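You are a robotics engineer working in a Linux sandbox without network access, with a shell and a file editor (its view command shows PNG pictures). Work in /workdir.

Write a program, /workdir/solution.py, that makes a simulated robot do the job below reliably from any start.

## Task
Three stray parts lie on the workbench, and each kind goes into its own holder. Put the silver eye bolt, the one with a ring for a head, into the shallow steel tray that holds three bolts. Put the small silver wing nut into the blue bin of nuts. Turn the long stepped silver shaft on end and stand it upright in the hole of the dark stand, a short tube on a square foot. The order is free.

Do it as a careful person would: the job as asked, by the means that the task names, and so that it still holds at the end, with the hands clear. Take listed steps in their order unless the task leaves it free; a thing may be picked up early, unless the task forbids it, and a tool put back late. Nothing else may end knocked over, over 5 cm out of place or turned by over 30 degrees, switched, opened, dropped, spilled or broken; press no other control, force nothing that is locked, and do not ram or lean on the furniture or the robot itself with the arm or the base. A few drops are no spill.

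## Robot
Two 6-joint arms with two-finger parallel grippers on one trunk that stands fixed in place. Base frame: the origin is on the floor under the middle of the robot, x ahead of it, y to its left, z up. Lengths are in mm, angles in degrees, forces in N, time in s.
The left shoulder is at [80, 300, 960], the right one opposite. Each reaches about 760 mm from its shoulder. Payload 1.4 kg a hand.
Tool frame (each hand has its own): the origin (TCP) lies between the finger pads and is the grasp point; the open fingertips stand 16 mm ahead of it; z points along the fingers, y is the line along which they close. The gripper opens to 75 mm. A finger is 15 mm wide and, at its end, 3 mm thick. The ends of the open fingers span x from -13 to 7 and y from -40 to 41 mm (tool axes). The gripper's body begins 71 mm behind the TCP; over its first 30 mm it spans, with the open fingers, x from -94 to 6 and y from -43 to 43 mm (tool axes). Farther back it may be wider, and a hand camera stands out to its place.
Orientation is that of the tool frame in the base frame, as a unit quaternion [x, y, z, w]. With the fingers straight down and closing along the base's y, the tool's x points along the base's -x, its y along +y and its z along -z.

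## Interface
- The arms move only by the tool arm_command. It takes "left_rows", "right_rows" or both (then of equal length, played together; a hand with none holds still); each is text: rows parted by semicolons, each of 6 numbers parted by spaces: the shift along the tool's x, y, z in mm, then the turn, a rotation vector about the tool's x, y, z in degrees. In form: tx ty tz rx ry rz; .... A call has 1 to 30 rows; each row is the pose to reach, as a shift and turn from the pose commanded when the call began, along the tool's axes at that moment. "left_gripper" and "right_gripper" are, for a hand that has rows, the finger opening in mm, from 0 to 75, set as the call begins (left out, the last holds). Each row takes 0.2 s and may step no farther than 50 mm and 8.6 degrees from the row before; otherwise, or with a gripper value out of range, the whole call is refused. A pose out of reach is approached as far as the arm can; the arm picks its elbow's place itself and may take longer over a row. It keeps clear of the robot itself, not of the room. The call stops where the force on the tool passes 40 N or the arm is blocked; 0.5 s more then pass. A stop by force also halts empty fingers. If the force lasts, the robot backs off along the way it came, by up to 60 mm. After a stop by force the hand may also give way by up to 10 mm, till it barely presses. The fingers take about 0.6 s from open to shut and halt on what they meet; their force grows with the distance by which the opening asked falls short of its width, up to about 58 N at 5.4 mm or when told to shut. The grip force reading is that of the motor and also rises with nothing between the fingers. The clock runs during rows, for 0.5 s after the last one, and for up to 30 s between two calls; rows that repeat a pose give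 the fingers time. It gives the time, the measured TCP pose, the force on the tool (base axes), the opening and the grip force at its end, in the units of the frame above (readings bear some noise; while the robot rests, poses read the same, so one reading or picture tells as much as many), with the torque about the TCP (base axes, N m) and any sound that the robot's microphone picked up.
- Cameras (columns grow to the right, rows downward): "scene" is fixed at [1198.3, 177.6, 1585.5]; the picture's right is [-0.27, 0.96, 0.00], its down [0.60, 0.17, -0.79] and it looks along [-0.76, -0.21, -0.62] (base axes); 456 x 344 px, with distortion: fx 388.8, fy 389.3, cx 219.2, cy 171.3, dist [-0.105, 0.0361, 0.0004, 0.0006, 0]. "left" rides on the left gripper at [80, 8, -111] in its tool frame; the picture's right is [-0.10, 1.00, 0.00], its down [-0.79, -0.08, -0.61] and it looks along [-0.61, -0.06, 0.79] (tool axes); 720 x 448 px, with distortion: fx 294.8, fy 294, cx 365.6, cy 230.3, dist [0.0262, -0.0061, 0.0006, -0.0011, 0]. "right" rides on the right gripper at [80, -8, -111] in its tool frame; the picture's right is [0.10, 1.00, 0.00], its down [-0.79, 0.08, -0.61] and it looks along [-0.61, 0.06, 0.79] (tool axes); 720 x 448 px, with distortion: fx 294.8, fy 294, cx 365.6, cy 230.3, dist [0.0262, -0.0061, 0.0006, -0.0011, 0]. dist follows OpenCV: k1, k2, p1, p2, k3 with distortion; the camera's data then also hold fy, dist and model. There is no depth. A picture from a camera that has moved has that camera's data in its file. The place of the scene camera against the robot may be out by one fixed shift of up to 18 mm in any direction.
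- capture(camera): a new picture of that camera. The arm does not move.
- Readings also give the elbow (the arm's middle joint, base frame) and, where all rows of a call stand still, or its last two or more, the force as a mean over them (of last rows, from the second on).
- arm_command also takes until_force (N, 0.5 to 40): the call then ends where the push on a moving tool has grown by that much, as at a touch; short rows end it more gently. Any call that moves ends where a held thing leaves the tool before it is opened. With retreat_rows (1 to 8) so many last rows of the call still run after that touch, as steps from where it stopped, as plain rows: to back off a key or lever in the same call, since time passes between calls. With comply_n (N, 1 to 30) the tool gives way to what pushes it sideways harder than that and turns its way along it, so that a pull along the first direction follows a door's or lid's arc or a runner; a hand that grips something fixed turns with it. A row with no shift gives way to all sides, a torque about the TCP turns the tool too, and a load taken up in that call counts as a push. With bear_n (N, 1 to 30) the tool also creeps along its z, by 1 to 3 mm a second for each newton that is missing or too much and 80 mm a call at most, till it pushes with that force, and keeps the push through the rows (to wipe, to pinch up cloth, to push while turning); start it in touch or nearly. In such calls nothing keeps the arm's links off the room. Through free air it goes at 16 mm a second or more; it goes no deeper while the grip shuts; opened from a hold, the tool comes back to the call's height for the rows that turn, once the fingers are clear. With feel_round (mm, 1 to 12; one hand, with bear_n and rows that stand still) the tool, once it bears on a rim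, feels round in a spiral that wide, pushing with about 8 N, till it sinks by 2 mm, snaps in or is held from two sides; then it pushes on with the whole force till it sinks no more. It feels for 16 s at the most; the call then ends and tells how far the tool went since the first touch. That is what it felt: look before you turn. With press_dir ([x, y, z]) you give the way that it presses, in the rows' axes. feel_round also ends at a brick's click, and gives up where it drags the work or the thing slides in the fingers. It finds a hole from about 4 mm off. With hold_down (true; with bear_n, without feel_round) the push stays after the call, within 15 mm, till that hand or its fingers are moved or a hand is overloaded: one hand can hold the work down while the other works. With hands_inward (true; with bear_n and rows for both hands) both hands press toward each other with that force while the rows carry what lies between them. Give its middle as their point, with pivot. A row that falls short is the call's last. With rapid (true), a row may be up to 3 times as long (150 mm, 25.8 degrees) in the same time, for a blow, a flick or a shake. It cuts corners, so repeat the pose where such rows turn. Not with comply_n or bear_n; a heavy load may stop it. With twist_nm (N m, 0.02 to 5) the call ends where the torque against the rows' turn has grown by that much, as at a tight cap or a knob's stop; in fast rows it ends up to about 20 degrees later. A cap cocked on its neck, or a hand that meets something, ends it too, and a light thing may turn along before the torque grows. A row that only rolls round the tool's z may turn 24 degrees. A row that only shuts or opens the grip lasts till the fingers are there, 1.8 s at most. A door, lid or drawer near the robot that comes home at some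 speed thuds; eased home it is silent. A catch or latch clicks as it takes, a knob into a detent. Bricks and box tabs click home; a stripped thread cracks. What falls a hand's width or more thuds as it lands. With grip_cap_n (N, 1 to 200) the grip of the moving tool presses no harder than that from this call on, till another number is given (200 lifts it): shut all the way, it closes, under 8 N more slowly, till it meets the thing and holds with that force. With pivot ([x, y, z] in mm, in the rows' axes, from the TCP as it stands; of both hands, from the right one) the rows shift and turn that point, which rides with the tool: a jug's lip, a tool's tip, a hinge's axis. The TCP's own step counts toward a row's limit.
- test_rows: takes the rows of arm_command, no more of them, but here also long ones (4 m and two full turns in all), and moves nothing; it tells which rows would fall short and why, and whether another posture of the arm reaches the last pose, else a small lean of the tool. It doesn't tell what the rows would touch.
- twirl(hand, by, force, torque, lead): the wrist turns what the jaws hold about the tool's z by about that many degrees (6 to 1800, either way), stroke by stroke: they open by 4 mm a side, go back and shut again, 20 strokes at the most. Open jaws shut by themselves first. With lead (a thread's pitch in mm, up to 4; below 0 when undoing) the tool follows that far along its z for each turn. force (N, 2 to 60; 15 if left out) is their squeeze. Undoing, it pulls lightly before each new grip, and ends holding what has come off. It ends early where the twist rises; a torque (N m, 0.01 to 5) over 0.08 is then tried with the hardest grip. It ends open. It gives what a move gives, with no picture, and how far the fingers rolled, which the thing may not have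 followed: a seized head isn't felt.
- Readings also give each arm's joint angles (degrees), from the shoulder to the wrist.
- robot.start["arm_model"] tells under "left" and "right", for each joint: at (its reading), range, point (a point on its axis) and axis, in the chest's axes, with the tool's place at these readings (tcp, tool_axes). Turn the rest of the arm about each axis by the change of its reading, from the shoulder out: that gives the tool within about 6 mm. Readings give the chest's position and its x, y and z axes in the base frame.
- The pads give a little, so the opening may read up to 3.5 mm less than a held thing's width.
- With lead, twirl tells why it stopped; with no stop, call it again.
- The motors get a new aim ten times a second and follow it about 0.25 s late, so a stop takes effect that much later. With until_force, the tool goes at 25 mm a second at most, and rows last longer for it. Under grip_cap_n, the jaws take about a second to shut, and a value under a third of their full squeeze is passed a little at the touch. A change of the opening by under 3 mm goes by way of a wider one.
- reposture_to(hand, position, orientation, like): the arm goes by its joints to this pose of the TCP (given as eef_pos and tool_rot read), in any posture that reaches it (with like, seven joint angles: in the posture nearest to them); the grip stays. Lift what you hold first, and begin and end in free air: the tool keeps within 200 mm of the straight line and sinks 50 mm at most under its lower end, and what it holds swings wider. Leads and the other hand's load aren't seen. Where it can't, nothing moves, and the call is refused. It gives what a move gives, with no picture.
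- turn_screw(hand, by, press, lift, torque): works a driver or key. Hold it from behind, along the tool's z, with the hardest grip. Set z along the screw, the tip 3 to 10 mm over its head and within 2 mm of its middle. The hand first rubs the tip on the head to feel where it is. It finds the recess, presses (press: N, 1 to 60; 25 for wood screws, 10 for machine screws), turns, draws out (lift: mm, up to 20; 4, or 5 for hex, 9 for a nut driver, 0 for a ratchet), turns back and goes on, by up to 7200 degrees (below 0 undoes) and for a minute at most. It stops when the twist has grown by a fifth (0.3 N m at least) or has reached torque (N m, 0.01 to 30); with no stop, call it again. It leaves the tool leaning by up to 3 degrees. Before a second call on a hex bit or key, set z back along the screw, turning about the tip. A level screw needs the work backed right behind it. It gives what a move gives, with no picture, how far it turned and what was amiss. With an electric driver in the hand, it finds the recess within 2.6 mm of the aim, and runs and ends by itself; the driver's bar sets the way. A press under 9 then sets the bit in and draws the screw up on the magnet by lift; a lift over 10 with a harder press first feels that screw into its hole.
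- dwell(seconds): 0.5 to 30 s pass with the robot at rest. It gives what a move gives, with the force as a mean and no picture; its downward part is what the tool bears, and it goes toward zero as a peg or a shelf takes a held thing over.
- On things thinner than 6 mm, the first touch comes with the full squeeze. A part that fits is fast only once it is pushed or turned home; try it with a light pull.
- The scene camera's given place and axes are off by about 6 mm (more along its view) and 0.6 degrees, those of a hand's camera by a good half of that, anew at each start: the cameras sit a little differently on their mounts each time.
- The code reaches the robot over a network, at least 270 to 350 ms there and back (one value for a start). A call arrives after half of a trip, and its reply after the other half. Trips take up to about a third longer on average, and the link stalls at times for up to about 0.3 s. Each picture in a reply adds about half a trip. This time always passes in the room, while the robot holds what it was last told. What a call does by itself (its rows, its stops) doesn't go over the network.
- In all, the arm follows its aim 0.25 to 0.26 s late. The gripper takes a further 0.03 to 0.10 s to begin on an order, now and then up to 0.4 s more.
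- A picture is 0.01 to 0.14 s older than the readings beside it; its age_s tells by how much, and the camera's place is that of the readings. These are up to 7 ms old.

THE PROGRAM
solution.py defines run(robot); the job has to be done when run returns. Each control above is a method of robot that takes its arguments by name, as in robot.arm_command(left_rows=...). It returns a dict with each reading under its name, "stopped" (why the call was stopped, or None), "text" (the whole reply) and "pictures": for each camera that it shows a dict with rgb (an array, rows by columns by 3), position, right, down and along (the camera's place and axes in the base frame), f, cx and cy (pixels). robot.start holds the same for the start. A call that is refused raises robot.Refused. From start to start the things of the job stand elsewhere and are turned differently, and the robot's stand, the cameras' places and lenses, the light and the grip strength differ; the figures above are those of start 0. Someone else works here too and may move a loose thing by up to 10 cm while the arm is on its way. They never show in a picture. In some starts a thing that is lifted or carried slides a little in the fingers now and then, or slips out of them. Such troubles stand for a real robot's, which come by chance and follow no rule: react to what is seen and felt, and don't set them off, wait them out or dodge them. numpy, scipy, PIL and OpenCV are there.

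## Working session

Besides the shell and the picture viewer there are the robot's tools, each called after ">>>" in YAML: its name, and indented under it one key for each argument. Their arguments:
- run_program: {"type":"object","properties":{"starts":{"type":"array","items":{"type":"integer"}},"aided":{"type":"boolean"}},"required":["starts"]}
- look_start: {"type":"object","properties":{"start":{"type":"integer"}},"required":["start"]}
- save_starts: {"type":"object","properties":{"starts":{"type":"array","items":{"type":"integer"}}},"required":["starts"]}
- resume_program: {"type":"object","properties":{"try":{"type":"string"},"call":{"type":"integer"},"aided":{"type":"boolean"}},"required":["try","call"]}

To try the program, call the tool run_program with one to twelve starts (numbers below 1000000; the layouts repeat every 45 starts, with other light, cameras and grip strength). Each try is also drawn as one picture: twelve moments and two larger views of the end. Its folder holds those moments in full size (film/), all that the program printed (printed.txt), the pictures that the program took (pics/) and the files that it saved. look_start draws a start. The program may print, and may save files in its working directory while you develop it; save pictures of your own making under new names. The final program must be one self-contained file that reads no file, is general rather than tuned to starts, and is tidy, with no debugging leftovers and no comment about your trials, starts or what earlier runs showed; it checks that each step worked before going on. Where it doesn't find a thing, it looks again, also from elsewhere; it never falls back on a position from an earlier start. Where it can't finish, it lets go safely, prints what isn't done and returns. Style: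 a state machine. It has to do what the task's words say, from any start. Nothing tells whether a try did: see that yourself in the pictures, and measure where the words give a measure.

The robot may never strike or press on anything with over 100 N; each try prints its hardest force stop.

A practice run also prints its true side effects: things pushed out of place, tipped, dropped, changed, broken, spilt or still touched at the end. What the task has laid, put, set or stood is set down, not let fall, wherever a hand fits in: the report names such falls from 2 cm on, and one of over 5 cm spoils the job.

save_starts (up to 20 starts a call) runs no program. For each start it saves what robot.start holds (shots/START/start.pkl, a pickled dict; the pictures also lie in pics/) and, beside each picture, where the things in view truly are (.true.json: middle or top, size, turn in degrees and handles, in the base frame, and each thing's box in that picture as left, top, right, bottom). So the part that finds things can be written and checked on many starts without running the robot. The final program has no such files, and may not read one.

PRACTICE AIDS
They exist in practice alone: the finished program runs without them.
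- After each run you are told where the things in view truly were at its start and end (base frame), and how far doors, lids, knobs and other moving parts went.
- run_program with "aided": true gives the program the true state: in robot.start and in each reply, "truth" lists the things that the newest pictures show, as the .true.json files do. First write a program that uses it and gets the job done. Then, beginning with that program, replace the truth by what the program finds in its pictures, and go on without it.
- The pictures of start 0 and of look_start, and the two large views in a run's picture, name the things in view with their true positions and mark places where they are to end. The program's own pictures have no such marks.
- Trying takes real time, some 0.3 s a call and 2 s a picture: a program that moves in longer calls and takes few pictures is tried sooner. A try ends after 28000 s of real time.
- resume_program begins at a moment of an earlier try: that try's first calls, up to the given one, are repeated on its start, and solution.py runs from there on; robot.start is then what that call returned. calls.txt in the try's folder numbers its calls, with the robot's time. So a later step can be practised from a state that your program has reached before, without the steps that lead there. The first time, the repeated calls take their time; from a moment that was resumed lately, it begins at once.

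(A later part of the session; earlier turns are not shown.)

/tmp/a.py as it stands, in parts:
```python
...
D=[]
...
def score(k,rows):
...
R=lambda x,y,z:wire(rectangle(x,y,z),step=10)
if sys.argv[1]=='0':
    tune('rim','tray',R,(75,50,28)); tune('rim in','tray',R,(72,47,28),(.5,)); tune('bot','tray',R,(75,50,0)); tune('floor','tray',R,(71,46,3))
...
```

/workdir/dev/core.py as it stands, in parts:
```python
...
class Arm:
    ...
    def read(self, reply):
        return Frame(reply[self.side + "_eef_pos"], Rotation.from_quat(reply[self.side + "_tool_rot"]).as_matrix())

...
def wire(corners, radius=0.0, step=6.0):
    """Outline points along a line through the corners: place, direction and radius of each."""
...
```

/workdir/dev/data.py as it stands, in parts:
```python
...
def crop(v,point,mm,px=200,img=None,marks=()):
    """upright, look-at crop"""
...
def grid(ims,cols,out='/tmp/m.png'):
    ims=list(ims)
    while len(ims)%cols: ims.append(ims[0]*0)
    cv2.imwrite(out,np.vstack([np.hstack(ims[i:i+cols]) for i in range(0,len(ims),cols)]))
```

```bash
cd /workdir; python - <<'E'
s=open('/tmp/a.py').read()
s=s[:s.index("if sys.argv[1]=='0'")]+'''
def scan(name,k,f,vals): print(name,' '.join('%g:%.2f'%(v,score(k,f(v))) for v in vals),flush=True)
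L=lambda a,b:wire([a,b],step=12)
if sys.argv[1]=='0':
    scan('bin bot front','bin',lambda y:L((-60,-y,0),(60,-y,0)),range(101,119,2)); scan('bin bot back','bin',lambda y:L((-60,y,0),(60,y,0)),range(105,121,2))
    scan('bin bot side','bin',lambda x:np.vstack([L((s*x,-90,0),(s*x,90,0)) for s in(1,-1)]),range(67,77,1))
    scan('bin top back','bin',lambda y:L((-60,y,125),(60,y,125)),range(99,121,2))
    scan('bin top side','bin',lambda x:np.vstack([L((s*x,-90,125),(s*x,90,125)) for s in(1,-1)]),range(67,78,1))
    scan('bin post front','bin',lambda y:np.vstack([L((s*74,-y,70),(s*74,-y,122)) for s in(1,-1)]),range(105,121,2))
    scan('bin post front low','bin',lambda y:np.vstack([L((s*73,-y,5),(s*73,-y,55)) for s in(1,-1)]),range(101,121,2))
    scan('bin post back','bin',lambda y:np.vstack([L((s*73,y,5),(s*73,y,120)) for s in(1,-1)]),range(107,121,2))
else:
    for z in (28,0,2):
        for s in (1,-1): scan(f'tray x{s} z{z}','tray',lambda x:L((s*x,-38,z),(s*x,38,z)),range(62,79,1))
        scan(f'tray y z{z}','tray',lambda y:np.vstack([L((-60,s*y,z),(60,s*y,z)) for s in(1,-1)]),range(42,53,1))
    V=D[0][0]; grid([crop(V[2],D[0][1]['tray'].origin+(0,0,10),190,600),crop(V[3],D[0][1]['tray'].origin+(0,0,10),190,600),crop(D[5][0][6],D[5][1]['bin'].origin+(0,0,50),330,600)],3)
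'''
open('/tmp/a.py','w').write(s)
E
dev/py /tmp/a.py 0 > /tmp/o0 & dev/py /tmp/a.py 1; wait; cat /tmp/o0
```

```text
tray x1 z28 62:0.12 63:0.12 64:0.12 65:0.12 66:0.14 67:0.16 68:0.20 69:0.26 70:0.33 71:0.39 72:0.44 73:0.46 74:0.45 75:0.40 76:0.33 77:0.26 78:0.20
tray x-1 z28 62:-0.00 63:-0.00 64:-0.00 65:-0.00 66:0.01 67:0.02 68:0.04 69:0.08 70:0.14 71:0.25 72:0.32 73:0.30 74:0.30 75:0.28 76:0.23 77:0.19 78:0.22
tray y z28 42:0.16 43:0.17 44:0.18 45:0.20 46:0.26 47:0.32 48:0.39 49:0.42 50:0.37 51:0.30 52:0.23
tray x1 z0 62:0.00 63:0.00 64:0.00 65:0.00 66:0.00 67:0.00 68:0.00 69:0.00 70:0.00 71:0.00 72:0.00 73:0.00 74:0.42 75:0.42 76:0.40 77:0.38 78:0.00
tray x-1 z0 62:0.00 63:0.00 64:0.00 65:0.00 66:0.00 67:0.00 68:0.00 69:0.00 70:0.00 71:0.00 72:0.25 73:0.14 74:0.17 75:0.18 76:0.19 77:0.22 78:0.26
tray y z0 42:0.00 43:0.00 44:0.00 45:0.00 46:0.00 47:0.31 48:0.35 49:0.35 50:0.35 51:0.33 52:0.35
tray x1 z2 62:0.07 63:0.08 64:0.09 65:0.12 66:0.17 67:0.26 68:0.36 69:0.42 70:0.42 71:0.40 72:0.40 73:0.41 74:0.40 75:0.00 76:0.00 77:0.00 78:0.00
tray x-1 z2 62:0.25 63:0.32 64:0.25 65:0.26 66:0.36 67:0.36 68:0.36 69:0.37 70:0.04 71:0.07 72:0.07 73:0.00 74:0.12 75:0.16 76:0.18 77:0.19 78:0.20
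tray y z2 42:0.21 43:0.25 44:0.27 45:0.27 46:0.29 47:0.32 48:0.34 49:0.30 50:0.29 51:0.32 52:0.37
bin bot front 101:0.00 103:0.00 105:0.00 107:0.00 109:0.00 111:0.00 113:0.43 115:0.21 117:0.15
bin bot back 105:0.00 107:0.00 109:0.00 111:0.00 113:0.04 115:0.08 117:0.06 119:0.05
bin bot side 67:0.00 68:0.00 69:0.00 70:0.31 71:0.34 72:0.23 73:0.16 74:0.18 75:0.17 76:0.15
bin top back 99:0.14 101:0.15 103:0.14 105:0.14 107:0.16 109:0.18 111:0.25 113:0.28 115:0.31 117:0.32 119:0.22
bin top side 67:0.10 68:0.12 69:0.15 70:0.20 71:0.27 72:0.34 73:0.36 74:0.34 75:0.31 76:0.26 77:0.20
bin post front 105:0.06 107:0.09 109:0.14 111:0.20 113:0.25 115:0.21 117:0.15 119:0.10
bin post front low 101:0.00 103:0.00 105:0.00 107:0.00 109:0.00 111:0.00 113:0.00 115:0.17 117:0.08 119:0.04
bin post back 107:0.00 109:0.00 111:0.00 113:0.00 115:0.31 117:0.13 119:0.08
```

View /tmp/m.png

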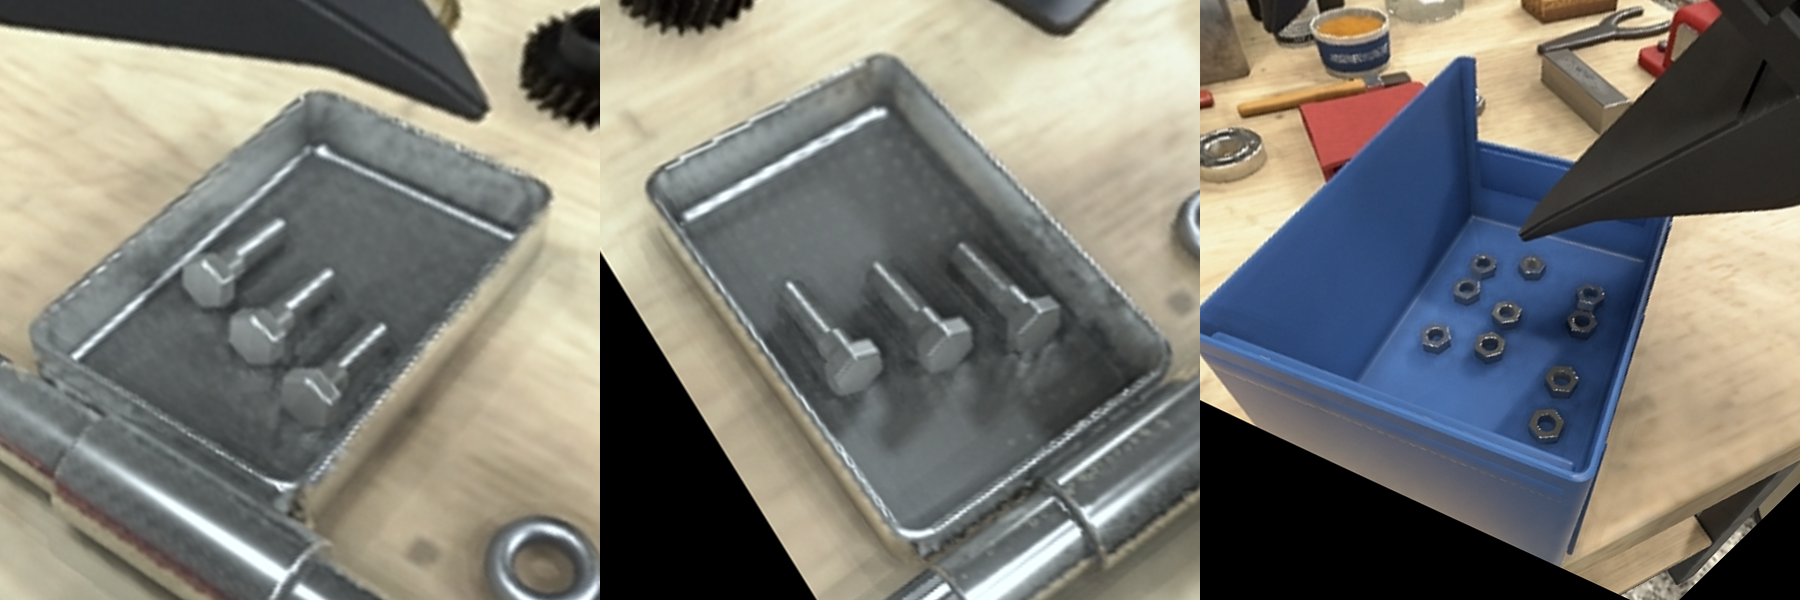

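```bash
cd /workdir && ls && wc -l src/*.py dev/*.py && cat src/00_head.py src/10_geometry.py src/20_arm.py
```

```text
build.py
dev
pics
runs
shots
solution.py
src
start0
view1.py
view2.py
   21 src/00_head.py
   87 src/10_geometry.py
   89 src/20_arm.py
  120 src/25_shapes.py
  238 src/30_views.py
  134 src/40_things.py
   77 src/60_motion.py
   45 dev/ba.py
  778 dev/core.py
   50 dev/data.py
   53 dev/ex.py
   57 dev/kin.py
   13 dev/meas.py
   10 dev/mont.py
   21 dev/proxy.py
   68 dev/reg.py
   29 dev/vis.py
 1890 total
"""Puts an eye bolt into its tray, a wing nut into its bin and a shaft into its stand.

Every picture is registered on the grain of the bench top. That gives the true place of its
camera and, picture by picture, calibrates the arms. Things are found by fitting their shapes to
the pictures, moves are planned against those shapes, and a state machine (class Job) leads each
part from the search to the final check. Lengths are in mm and angles in degrees.
"""
import copy
import itertools
from dataclasses import dataclass
from functools import lru_cache

import cv2
import numpy as np
from scipy.optimize import least_squares
from scipy.spatial.transform import Rotation

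BENCH = 860.0
AREA = (440, 900, -480, 480)
UP = np.array([0.0, 0.0, 1.0])
SIDES = ("left", "right")
# ---------------------------------------------------------------- geometry

def turn(axis, degrees):
    """Rotation matrices about coordinate axis 0, 1 or 2."""
    angle = np.radians(np.asarray(degrees, float))
    matrix = np.zeros(angle.shape + (3, 3))
    i, j = (axis + 1) % 3, (axis + 2) % 3
    matrix[..., axis, axis] = 1
    matrix[..., i, i] = matrix[..., j, j] = np.cos(angle)
    matrix[..., j, i] = np.sin(angle)
    matrix[..., i, j] = -np.sin(angle)
    return matrix


def spin(vector):
    return Rotation.from_rotvec(vector, degrees=True).as_matrix()


def spin_of(matrix):
    return Rotation.from_matrix(matrix).as_rotvec(degrees=True)


def length(vectors):
    return np.linalg.norm(vectors, axis=-1)


def table(*columns):
    """All combinations of the given values, one array for each column."""
    return [grid.ravel().astype(float) for grid in np.meshgrid(*columns, indexing="ij")]


def blur(image, sigma):
    return cv2.GaussianBlur(image, (0, 0), sigma)


class Frame:
    """One rigid placement, or an array of them."""

    def __init__(self, origin=(0, 0, 0), axes=np.eye(3)):
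        origin, axes = np.asarray(origin, float), np.asarray(axes, float)
        shape = np.broadcast_shapes(origin.shape[:-1], axes.shape[:-2])
        self.origin = np.broadcast_to(origin, shape + (3,))
        self.axes = np.broadcast_to(axes, shape + (3, 3))

    def __matmul__(self, other):
        return Frame(self.origin + (self.axes @ other.origin[..., None])[..., 0], self.axes @ other.axes)

    def __getitem__(self, index):
        return Frame(self.origin[index], self.axes[index])

    def inverse(self):
        axes = np.swapaxes(self.axes, -1, -2)
        return Frame(-(axes @ self.origin[..., None])[..., 0], axes)

    def place(self, points):
        return self.origin[..., None, :] + points @ np.swapaxes(self.axes, -1, -2)

    def shifted(self, shift):
        return Frame(self.origin + shift, self.axes)

    def nudged(self, change):
        """Shifted by change[:3] and turned about its own origin by change[3:], in base axes."""
        return Frame(self.origin + change[..., :3], spin(change[..., 3:]) @ self.axes)

    def change_to(self, other):
        turned = spin_of(other.axes @ np.swapaxes(self.axes, -1, -2))
        return np.concatenate([other.origin - self.origin, turned], -1)

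    @property
    def yaw(self):
        return np.degrees(np.arctan2(self.axes[..., 1, 0], self.axes[..., 0, 0]))


def on_bench(x, y, yaw, height=0.0):
    return Frame(np.stack(np.broadcast_arrays(x, y, BENCH + height), -1), turn(2, yaw))


def evolve(cost, tries, spread, rounds, keep=12, brood=25):
    """Minimises cost by varying the best of the tries less and less; gives the best and its cost."""
    random = np.random.default_rng(len(tries))
    costs = cost(tries)
    for shrink in 0.65 ** np.arange(rounds):
        best = np.argsort(costs)[:keep]
        young = np.repeat(tries[best], brood, 0)
        young = young + random.standard_normal(young.shape) * spread * shrink * random.uniform(0.2, 1.2, (len(young), 1))
        tries, costs = np.vstack([tries[best], young]), np.r_[costs[best], cost(young)]
    return tries[costs.argmin()], costs.min()
# ---------------------------------------------------------------- arm model

class Arm:
    """Kinematics of one arm and the errors between its readings and its true pose.

    Joint vectors hold azimuth, shoulder, elbow, wrist pitch, wrist side and roll. The errors are
    six joint offsets, three sags under gravity, a shift of the base and the camera's seat.
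    """

    USUAL = np.r_[np.zeros(6), 0.7, 0.3, 0.25, np.zeros(9)]
    SPREAD = np.r_[0.4, 0.5, 0.5, 2, 2, 2, 0.25, 0.2, 0.15, 2, 2, 2, 3.5, 3.5, 3.5, 0.3, 0.3, 0.3]

    def __init__(self, start, side):
        model = start["arm_model"][side]
        chest = np.array(start["chest position"])
        point = np.array(model["point"]) + chest
        tool = Frame(model["tcp"] + chest, spin(spin_of(np.array(model["tool_axes"]).T)))
        roll_axis = np.array(model["axis"][6])
        wrist = point[6] + roll_axis * ((point[5] - point[6]) @ roll_axis)
        self.side = side
        self.base = np.array([point[0, 0], point[0, 1], point[1, 2]])
        self.offset = length(point[1] - self.base)
        self.links = length([point[3] - point[1], point[4] - point[3], wrist - point[4]])
        self.hand = tool.axes.T @ (tool.origin - wrist)
        used = [0, 1, 3, 4, 5, 6]
        self.limits = np.array(model["range"])[used]
        self.limits[1:5] += (self.joints(tool) - np.array(model["at"])[used])[1:5, None]
        self.limits[2, 0] = 0
        self.camera = self.read(start).inverse() @ camera_frame(start["pictures"][side])
        self.errors = self.USUAL.copy()
        self.fingertips = None

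    def read(self, reply):
        return Frame(reply[self.side + "_eef_pos"], Rotation.from_quat(reply[self.side + "_tool_rot"]).as_matrix())

    def chain(self, q):
        """Elbow, pitch joint and wrist as points, and the axes of the wrist's first link."""
        lean = np.cumsum(q[..., 1:4], -1)
        out = self.offset + np.cumsum(np.sin(np.radians(lean)) * self.links, -1)
        up = np.cumsum(np.cos(np.radians(lean)) * self.links, -1)
        azimuth = np.radians(q[..., :1])
        points = self.base + np.stack([out * np.cos(azimuth), out * np.sin(azimuth), up], -1)
        return points, turn(2, q[..., 0]) @ turn(1, lean[..., 2])

    def tool(self, q):
        points, axes = self.chain(q)
        return Frame(points[..., 2, :], axes @ turn(0, q[..., 4]) @ turn(2, q[..., 5])) @ Frame(self.hand)

    def joints(self, tool):
        """Inverse of tool(); out of reach, the elbow comes out negative."""
        wrist = tool.origin - tool.axes @ self.hand - self.base
        azimuth = np.arctan2(wrist[..., 1], wrist[..., 0])
        local = turn(2, -np.degrees(azimuth)) @ tool.axes
        lean = np.arctan2(local[..., 0, 2], local[..., 2, 2]) % (2 * np.pi)
        side = -np.arcsin(np.clip(local[..., 1, 2], -1, 1))
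        roll = np.arctan2(local[..., 1, 0], local[..., 1, 1])
        upper, fore, last = self.links
        out = length(wrist[..., :2]) - self.offset - last * np.sin(lean)
        up = wrist[..., 2] - last * np.cos(lean)
        cosine = (out ** 2 + up ** 2 - upper ** 2 - fore ** 2) / (2 * upper * fore)
        elbow = np.arccos(np.clip(cosine, -1, 1)) - np.sqrt(2 * np.maximum(cosine - 1, 0))
        shoulder = np.arctan2(out, up) - np.arctan2(fore * np.sin(elbow), upper + fore * np.cos(elbow))
        return np.degrees(np.stack([azimuth, shoulder, elbow, lean - shoulder - elbow, side, roll], -1))

    @staticmethod
    def bend(q, errors):
        lever = np.sin(np.radians(np.cumsum(q[..., 1:4], -1)))
        moment = lever @ np.array([[0.6, 0, 0], [0.5, 1, 0], [0.15, 0.3, 1]])
        bend = np.zeros(np.shape(q)) + errors[:6]
        bend[..., 1:4] += moment * errors[6:9]
        return bend

    def true_tool(self, q, errors=None):
        errors = self.errors if errors is None else errors
        return self.tool(q + self.bend(q, errors)).shifted(errors[9:12])

    def true_joints(self, tool):
        """The joint readings at which the tool truly has that pose."""
        q = self.joints(tool.shifted(-self.errors[9:12]))
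        return q - self.bend(q, self.errors)

    def seat(self, errors=None):
        return self.camera.nudged((self.errors if errors is None else errors)[12:])

    def slack(self, q):
        """Degrees to the nearest joint limit; the elbow counts a third, as it gives little reach."""
        room = np.minimum(q - self.limits[:, 0], self.limits[:, 1] - q)
        room[..., 2] /= 3
        return room.min(-1)
```

```bash
cd /workdir && cat src/25_shapes.py src/30_views.py
```

```text
# ---------------------------------------------------------------- shapes

def block(low, high):
    """A box between two corners, as a solid: its frame, half sizes and corner radius."""
    return Frame(np.add(low, high) / 2), np.subtract(high, low) / 2, 0.0


def drum(start, end, radius):
    """A cylinder whose axis lies in the plane y = 0, as a solid."""
    along = np.subtract(end, start)
    frame = Frame(np.add(start, end) / 2, turn(1, np.degrees(np.arctan2(along[0], along[2]))))
    return frame, np.array([radius, radius, length(along) / 2]), radius


def wire(corners, radius=0.0, step=6.0):
    """Outline points along a line through the corners: place, direction and radius of each."""
    corners = np.asarray(corners, float)
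    run = np.r_[0, np.cumsum(length(np.diff(corners, axis=0)))]
    stops = np.linspace(0, run[-1], max(2, round(run[-1] / step)) + 1)
    points = np.stack([np.interp(stops, run, column) for column in corners.T], -1)
    along = np.diff(points, axis=0)
    rows = np.c_[points[:-1] + along / 2, along / length(along)[:, None], np.full(len(along), radius)]
    return np.vstack([rows, rows * (1, 1, 1, -1, -1, -1, 1)]) if radius else rows


def oval(middle, first, second):
    angle = np.linspace(0, 2 * np.pi, 49)[:, None]
    return middle + np.cos(angle) * first + np.sin(angle) * second


def level_ring(x, z, radius):
    return oval((x, 0, z), (radius, 0, 0), (0, radius, 0))


def rectangle(x, y, z):
    return [(x, y, z), (-x, y, z), (-x, -y, z), (x, -y, z), (x, y, z)]


def open_box(x, y, height, wall, front):
    return [block((-x, -y, 0), (x, y, wall)), block((-x, -y, 0), (x, wall - y, front)),
            block((-x, y - wall, 0), (x, y, height)), block((-x, -y, 0), (wall - x, y, height)),
            block((x - wall, -y, 0), (x, y, height))]


@dataclass(eq=False)
class Shape:
    """A thing in its own frame, whose origin lies on the bench when the thing rests there."""
    name: str
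    solids: list
    outline: np.ndarray
    colour: str
    period: int
    levels: tuple
    centre: tuple = (0, 0, 0)
    weight: float = 0.0

    @property
    def reach(self):
        return length(self.outline[:, :3]).max() + self.outline[:, 6].max()

    def distance(self, points):
        """Signed distance of points, given in the shape's frame, from its solids."""
        nearest = np.inf
        for frame, half, radius in self.solids:
            beyond = abs((points - frame.origin) @ frame.axes) - half
            a, b, c = beyond[..., 0] + radius, beyond[..., 1] + radius, beyond[..., 2]
            flat = np.hypot(np.maximum(a, 0), np.maximum(b, 0)) + np.minimum(np.maximum(a, b), 0) - radius
            gap = np.hypot(np.maximum(flat, 0), np.maximum(c, 0)) + np.minimum(np.maximum(flat, c), 0)
            nearest = np.minimum(nearest, gap)
        return nearest

    def hides(self, points, eye):
        """Whether the solids stand between each point and the eye, all in the shape's frame."""
        hidden = np.zeros(points.shape[:-1], bool)
        for frame, half, radius in self.solids:
            inner = half - np.minimum(half / 2, 1) - (0.2 * radius, 0.2 * radius, 0)
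            start, ray = (points - frame.origin) @ frame.axes, (eye - points) @ frame.axes + 1e-9
            enter, leave = (-np.sign(ray) * inner - start) / ray, (np.sign(ray) * inner - start) / ray
            hidden |= np.maximum(enter.max(-1), 0) < np.minimum(leave.min(-1), 1)
        return hidden

    def toppled(self, frame):
        """The same thing at rest in another way."""
        outline = np.c_[frame.place(self.outline[:, :3]), self.outline[:, 3:6] @ frame.axes.T, self.outline[:, 6]]
        solids = [(frame @ own, half, radius) for own, half, radius in self.solids]
        return Shape(self.name, solids, outline, self.colour, 360, self.levels, frame.place(np.array([self.centre]))[0])


SHAFT_STEPS = ((95, 40, 12.5), (40, -30, 16), (-30, -68, 14), (-68, -95, 12.5))
SHAFT = Shape(
    "shaft", [drum((a, 0, 16), (b, 0, 16), r) for a, b, r in SHAFT_STEPS],
    np.vstack([wire([(a, 0, 16), (b, 0, 16)], r, 8) for a, b, r in SHAFT_STEPS]
              + [wire(oval((x, 0, 16), (0, r, 0), (0, 0, r)), step=5)
                 for x, r in ((95, 12.5), (40, 16), (-30, 16), (-68, 14), (-95, 12.5))]),
    "steel", 360, (16,), (-3, 0, 16), 8.3)
BOLT = Shape(
    "eye bolt", [drum((-26.5, 0, 0), (-26.5, 0, 8), 16), drum((-12, 0, 4), (42.5, 0, 4), 4)],
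    np.vstack([wire(level_ring(-26.5, 4, 12.2), 3.7, 4), wire([(-9, 0, 4), (42.5, 0, 4)], 3.9, 4),
               wire(oval((42.5, 0, 4), (0, 3.5, 0), (0, 0, 3.5)), step=2)]),
    "steel", 360, (4,), (-7.5, 0, 4))
NUT = Shape(
    "wing nut", [drum((0, 0, 0), (0, 0, 10), 6.3), drum((5, 0, 6), (17.5, 0, 18), 2.5), drum((-5, 0, 6), (-17.5, 0, 18), 2.5)],
    np.vstack([wire([(0, 0, 1), (0, 0, 8)], 6, 2), wire(level_ring(0, 0, 6.5), step=2), wire(level_ring(0, 10, 3), step=2)]
              + [wire(oval((11.5 * s, 0, 12), (6.5 * s, 0, 6), (-2.2 * s, 0, 2.4))[np.r_[32:49, :17]], 1, 2) for s in (1, -1)]),
    "steel", 180, (5,), (0, 0, 7))
TRAY = Shape(
    "tray", open_box(75, 50, 28, 2, 28),
    np.vstack([wire(rectangle(75, 50, z), step=8) for z in (0, 28)] + [wire(rectangle(73, 48, 2), step=12)]),
    "steel", 180, (1,))
BIN = Shape(
    "bin", open_box(75, 117.5, 125, 4, 68),
    np.vstack([wire(rectangle(75, 117.5, 0), step=14), wire([(-75, -117.5, 68), (75, -117.5, 68)], step=8),
               wire([(-75, -117.5, 0), (-75, -117.5, 125), (-75, 117.5, 125), (75, 117.5, 125), (75, -117.5, 125),
                     (75, -117.5, 0)], step=10)] + [wire([(x, 117.5, 0), (x, 117.5, 125)], step=10) for x in (-75, 75)]),
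    "blue", 360, (2,))
STAND = Shape(
    "stand", [block((-40, -40, 0), (40, 40, 8)), drum((0, 0, 0), (0, 0, 48), 24)],
    np.vstack([wire(rectangle(40, 40, z)) for z in (0, 8)] + [wire([(0, 0, 8), (0, 0, 48)], 24, 4)]
              + [wire(level_ring(0, 48, r), step=4) for r in (24, 14)]),
    "dark", 90, (4, 40))
# ---------------------------------------------------------------- pictures and calibration

def camera_frame(picture):
    axes = np.array([picture["right"], picture["down"], picture["along"]]).T
    return Frame(picture["position"], spin(spin_of(axes)))


def bench_grid(area, step, height=0.0):
    x, y = np.meshgrid(np.arange(area[0], area[1], step), np.arange(area[2], area[3], step), indexing="ij")
    return np.stack([x, y, np.full(x.shape, BENCH + height)], -1).astype(np.float32)


def meet_bench(camera, rays):
    rays = rays @ np.swapaxes(camera.axes, -1, -2)
    origin = camera.origin[..., None, :]
    return origin + rays * (BENCH - origin[..., 2:]) / rays[..., 2:]


class View:
    """A picture, the pose of its camera and what in it looks like the bench's wood."""

    def __init__(self, picture, camera, arm=None, q=None):
        self.camera, self.arm, self.q = camera, arm, q
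        self.focal = np.array([picture["f"], picture["fy"]], np.float32)
        self.middle = np.array([picture["cx"], picture["cy"]], np.float32)
        self.lens = [float(value) for value in picture["dist"]]
        self.rgb = np.asarray(picture["rgb"], np.uint8)
        self.size = np.array(self.rgb.shape[1::-1])
        self.tied = False
        self.grey = np.log(self.rgb.astype(np.float32).mean(-1) + 8)
        self.wood = self.find_wood()

    def pixel(self, rays):
        depth = np.maximum(rays[..., 2], 1e-3)
        x, y = rays[..., 0] / depth, rays[..., 1] / depth
        square = np.minimum(x * x + y * y, 3.0)
        k1, k2, p1, p2, k3 = self.lens
        gain = 1 + square * (k1 + square * (k2 + square * k3))
        bent = np.stack([x * gain + 2 * p1 * x * y + p2 * (square + 2 * x * x),
                         y * gain + p1 * (square + 2 * y * y) + 2 * p2 * x * y], -1)
        return np.clip(bent * self.focal + self.middle, -3000, 3000)

    def rays_to(self, points):
        return (points - self.camera.origin.astype(points.dtype)) @ self.camera.axes.astype(points.dtype)

    def project(self, points):
        return self.pixel(self.rays_to(points))

    def shows(self, points, margin=0.0):
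        """Whether points lie in the picture, by at least a margin in mm."""
        rays = self.rays_to(points)
        pixels = self.pixel(rays)
        room = np.minimum(pixels, self.size - pixels).min(-1) * rays[..., 2] / self.focal[0]
        return (rays[..., 2] > 0) & (room > margin)

    def sample(self, image, points):
        """Values of an image at a two-dimensional array of points; zero outside the picture."""
        return cv2.remap(image, self.project(points).astype(np.float32), None, cv2.INTER_LINEAR)

    def find_wood(self):
        colour = np.log(blur(self.rgb.astype(np.float32), 1.0) + 8)
        red, green, blue = cv2.split(colour)
        hue = np.dstack([red - green, green - blue, colour.mean(-1)])
        probe = self.sample(hue, bench_grid(AREA, 8)).reshape(-1, 3)
        probe = probe[(probe[:, 0] + probe[:, 1] > 0.12) & (probe[:, 0] < 0.35) & (probe[:, 2] > 4.5)]
        if len(probe) < 20:
            return np.zeros_like(self.grey)
        usual = np.median(probe, 0)
        warmth = hue[..., :2] @ usual[:2] / (usual[:2] @ usual[:2])
        tint = hue[..., :2] @ np.array([usual[1], -usual[0]]) / length(usual[:2])
        wood = (warmth > 0.5) & (warmth < 1.8) & (abs(tint) < 0.06) & (hue[..., 2] > usual[2] - 0.9)
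        wood = cv2.morphologyEx(wood.astype(np.uint8), cv2.MORPH_CLOSE, np.ones((3, 3), np.uint8))
        wood = cv2.morphologyEx(wood, cv2.MORPH_OPEN, np.ones((7, 7), np.uint8))
        return cv2.erode(wood, np.ones((5, 5), np.uint8), borderValue=0).astype(np.float32)

    def grain(self, step, sigma):
        """The wood's grain as seen from straight above, and where it is seen."""
        points = bench_grid(AREA, step)
        grey, wood = cv2.split(self.sample(np.dstack([self.grey, self.wood]), points))
        seen = ((wood > 0.99) & (self.camera.origin[2] - BENCH > 0.25 * length(self.rays_to(points))))
        seen = seen.astype(np.float32)
        fine, coarse = (blur(grey * seen, s / step) / (blur(seen, s / step) + 1e-4) for s in (sigma, 4 * sigma))
        return np.tanh((fine - coarse) / 0.04) * seen, seen


def match_patches(first, second, step, half, reach):
    """Bench points of the first grain picture and where they show in the second."""
    (grain, seen), (other, other_seen) = first, second
    half, reach = int(half / step), int(reach / step)
    other = cv2.copyMakeBorder(other, reach, reach, reach, reach, cv2.BORDER_CONSTANT, value=0) + 1e-4
    box = (2 * half + 1, 2 * half + 1)
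    usable = (cv2.blur(seen, box) > 0.65) & (cv2.blur(other_seen, box) > 0.4)
    places = [(i, j) for i in range(half, grain.shape[0] - half, int(18 / step))
              for j in range(half, grain.shape[1] - half, int(18 / step)) if usable[i, j]]
    found = []
    for i, j in places[::len(places) // 160 + 1]:
        window = other[i - half:i + half + 2 * reach + 1, j - half:j + half + 2 * reach + 1]
        score = cv2.matchTemplate(window, grain[i - half:i + half + 1, j - half:j + half + 1], cv2.TM_CCORR_NORMED)
        u, v = np.unravel_index(score.argmax(), score.shape)
        if score[u, v] > 0.4 and 0 < u < 2 * reach and 0 < v < 2 * reach:
            du, dv = ((c - a) / (4 * b - 2 * a - 2 * c + 1e-9) for a, b, c in (score[u - 1:u + 2, v], score[u, v - 1:v + 2]))
            found.append((i, j, i + u + du - reach, j + v + dv - reach))
    found = np.array(found, float).reshape(-1, 2, 2) * step + (AREA[0], AREA[2])
    return found[:, 0].copy(), found[:, 1].copy()


def tie(view, other, reach):
    """Rays of two views that meet the same bench points, or None if the grain does not match."""
    view = copy.copy(view)
    guess = view.camera
    for step, sigma, half, reach, tolerance in ((2, 2.0, 30, reach, 5.0), (1, 1.5, 20, 10, 2.0), (1, 1.2, 16, 4, 1.2)):
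        here, there = match_patches(view.grain(step, sigma), other.grain(step, sigma), step, half, reach)
        if len(here) < 10:
            return None
        if step > 1:
            agree = cv2.estimateAffine2D(here, there, ransacReprojThreshold=tolerance)[1]
        else:
            agree = cv2.findHomography(here, there, cv2.RANSAC, tolerance)[1]
        if agree is None or agree.sum() < 10:
            return None
        here, there = (np.c_[points, np.full(len(points), BENCH)][agree.ravel() > 0] for points in (here, there))
        rays = view.rays_to(here)

        def misfit(change):
            return np.r_[(meet_bench(guess.nudged(change), rays) - there).ravel() * 2 / tolerance,
                         change / (15, 15, 15, 5, 5, 5)]

        view.camera = guess.nudged(least_squares(misfit, np.zeros(6), loss="soft_l1", max_nfev=15).x)
    return (rays, other.rays_to(there)) if len(rays) >= 15 and agree.mean() > 0.5 else None


FINGERTIPS = np.array([[3.7, -39.6, 16.0], [3.7, 39.6, 16.0]])


def find_fingertips(views):
    """Pixels of the two open fingertips: the tops of what stays dark in all of a hand's pictures."""
    brightest = np.max([blur(view.rgb.max(-1).astype(np.float32), 0.6) for view in views], 0)
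    expected = views[0].pixel(views[0].arm.camera.inverse().place(FINGERTIPS))
    tips = []
    for u, v in expected.astype(int):
        window = cv2.resize(brightest[v - 25:v + 45, u - 35:u + 35], None, fx=4, fy=4)
        dark = (window < 1.3 * np.percentile(window, 12) + 22).astype(np.uint8)
        count, labels = cv2.connectedComponents(cv2.morphologyEx(dark, cv2.MORPH_OPEN, np.ones((7, 7), np.uint8)))
        if not labels[-1].any():
            return None
        rows, columns = np.nonzero(labels == 1 + np.bincount(labels[-1])[1:].argmax())
        depth = (rows - rows.min()) / 4
        if not (20 < np.sum(depth < 6) / 16 < 55 and 170 < np.sum(depth < 20) / 16 < 330):
            return None
        tips.append(((columns[depth < 1.5].mean() - 1.5) / 4 + u - 35, (rows.min() - 1.5) / 4 + v - 25))
    apart = np.diff(tips - expected, axis=0)[0]
    return np.array(tips) if abs(apart[0]) < 10 and abs(apart[1]) < 3.5 else None


class Calibration:
    """Adjusts all camera poses and the arms' errors together, so that the grain agrees."""

    def __init__(self, arms, scene):
        self.arms = list(arms)
        self.scene, self.scene_given = scene, scene.camera
        self.views = [scene]
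        self.ties = []

    def add(self, view, fingers_open):
        """Ties a hand's picture to the scene camera's and to those that overlap it most."""
        seen = view.grain(4, 4)[1]
        earlier = sorted(self.views[1:], key=lambda other: -np.sum(seen * other.seen))
        view.seen, view.fingers_open = seen, fingers_open
        settled = sum(other.arm is view.arm for other in earlier) > 1
        for other in earlier[:2] + ([] if settled else [self.scene]):
            rays = tie(view, other, 24 if settled else 70)
            if rays is not None:
                self.ties.append((len(self.views), self.views.index(other), *rays))
                view.tied = True
        if view.tied:
            self.views.append(view)
            own = [other for other in self.views if other.arm is view.arm and other.fingers_open]
            tips = find_fingertips(own) if own and fingers_open else None
            if tips is not None:
                view.arm.fingertips = tips
            self.adjust()

    def adjust(self):
        count = len(self.views)
        size = len(Arm.USUAL)
        for _ in range(4):
            normal = np.zeros((6 * count + 2 * size,) * 2)
            pull = np.zeros(len(normal))
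            for misfit, index, robust in self.terms():
                now = misfit(np.zeros(len(index)))
                slope = np.array([misfit(step) - now for step in np.eye(len(index)) * 1e-3]) * 1e3
                weighted = slope / np.sqrt(1 + (now * robust) ** 2)
                normal[np.ix_(index, index)] += weighted @ slope.T
                pull[index] -= weighted @ now
            change = np.linalg.solve(normal, pull)
            for view, step in zip(self.views, change[:6 * count].reshape(-1, 6)):
                view.camera = view.camera.nudged(step)
            for arm, step in zip(self.arms, change[6 * count:].reshape(2, -1)):
                arm.errors = arm.errors + step
            if abs(change).max() < 0.3:
                break

    def terms(self):
        """Each misfit as a function of a change, the change's place among all, and its robustness."""
        def pose(i):
            return np.arange(6 * i, 6 * i + 6)

        def errors(arm):
            return 6 * len(self.views) + len(Arm.USUAL) * self.arms.index(arm) + np.arange(len(Arm.USUAL))

        for i, j, rays, other_rays in self.ties:
            def grain(change):
                first, second = self.views[i].camera.nudged(change[:6]), self.views[j].camera.nudged(change[6:])
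                here, there = meet_bench(first, rays), meet_bench(second, other_rays)
                far = np.hypot(length(here - first.origin), length(there - second.origin))
                return ((here - there)[:, :2] / (0.002 * far[:, None])).ravel()
            yield grain, np.r_[pose(i), pose(j)], 2.0

        for i, view in enumerate(self.views[1:], 1):
            def carried(change):
                now = view.arm.errors + change[6:]
                camera = view.arm.true_tool(view.q, now) @ view.arm.seat(now)
                return camera.change_to(view.camera.nudged(change[:6])) / (0.9, 0.9, 0.7, 0.12, 0.12, 0.12)
            yield carried, np.r_[pose(i), errors(view.arm)], 0.5

        def fixed(change):
            return self.scene_given.change_to(self.scene.camera.nudged(change)) / (12, 12, 12, 0.6, 0.6, 0.6)
        yield fixed, pose(0), 0.0

        for arm in self.arms:
            def usual(change):
                misfit = (arm.errors + change - Arm.USUAL) / Arm.SPREAD
                if arm.fingertips is None:
                    return misfit
                view = next(view for view in self.views if view.arm is arm)
                tips = view.pixel(arm.seat(arm.errors + change).inverse().place(FINGERTIPS))
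                return np.r_[misfit, (tips - arm.fingertips).ravel() / 0.6]
            yield usual, errors(arm), 0.0
```

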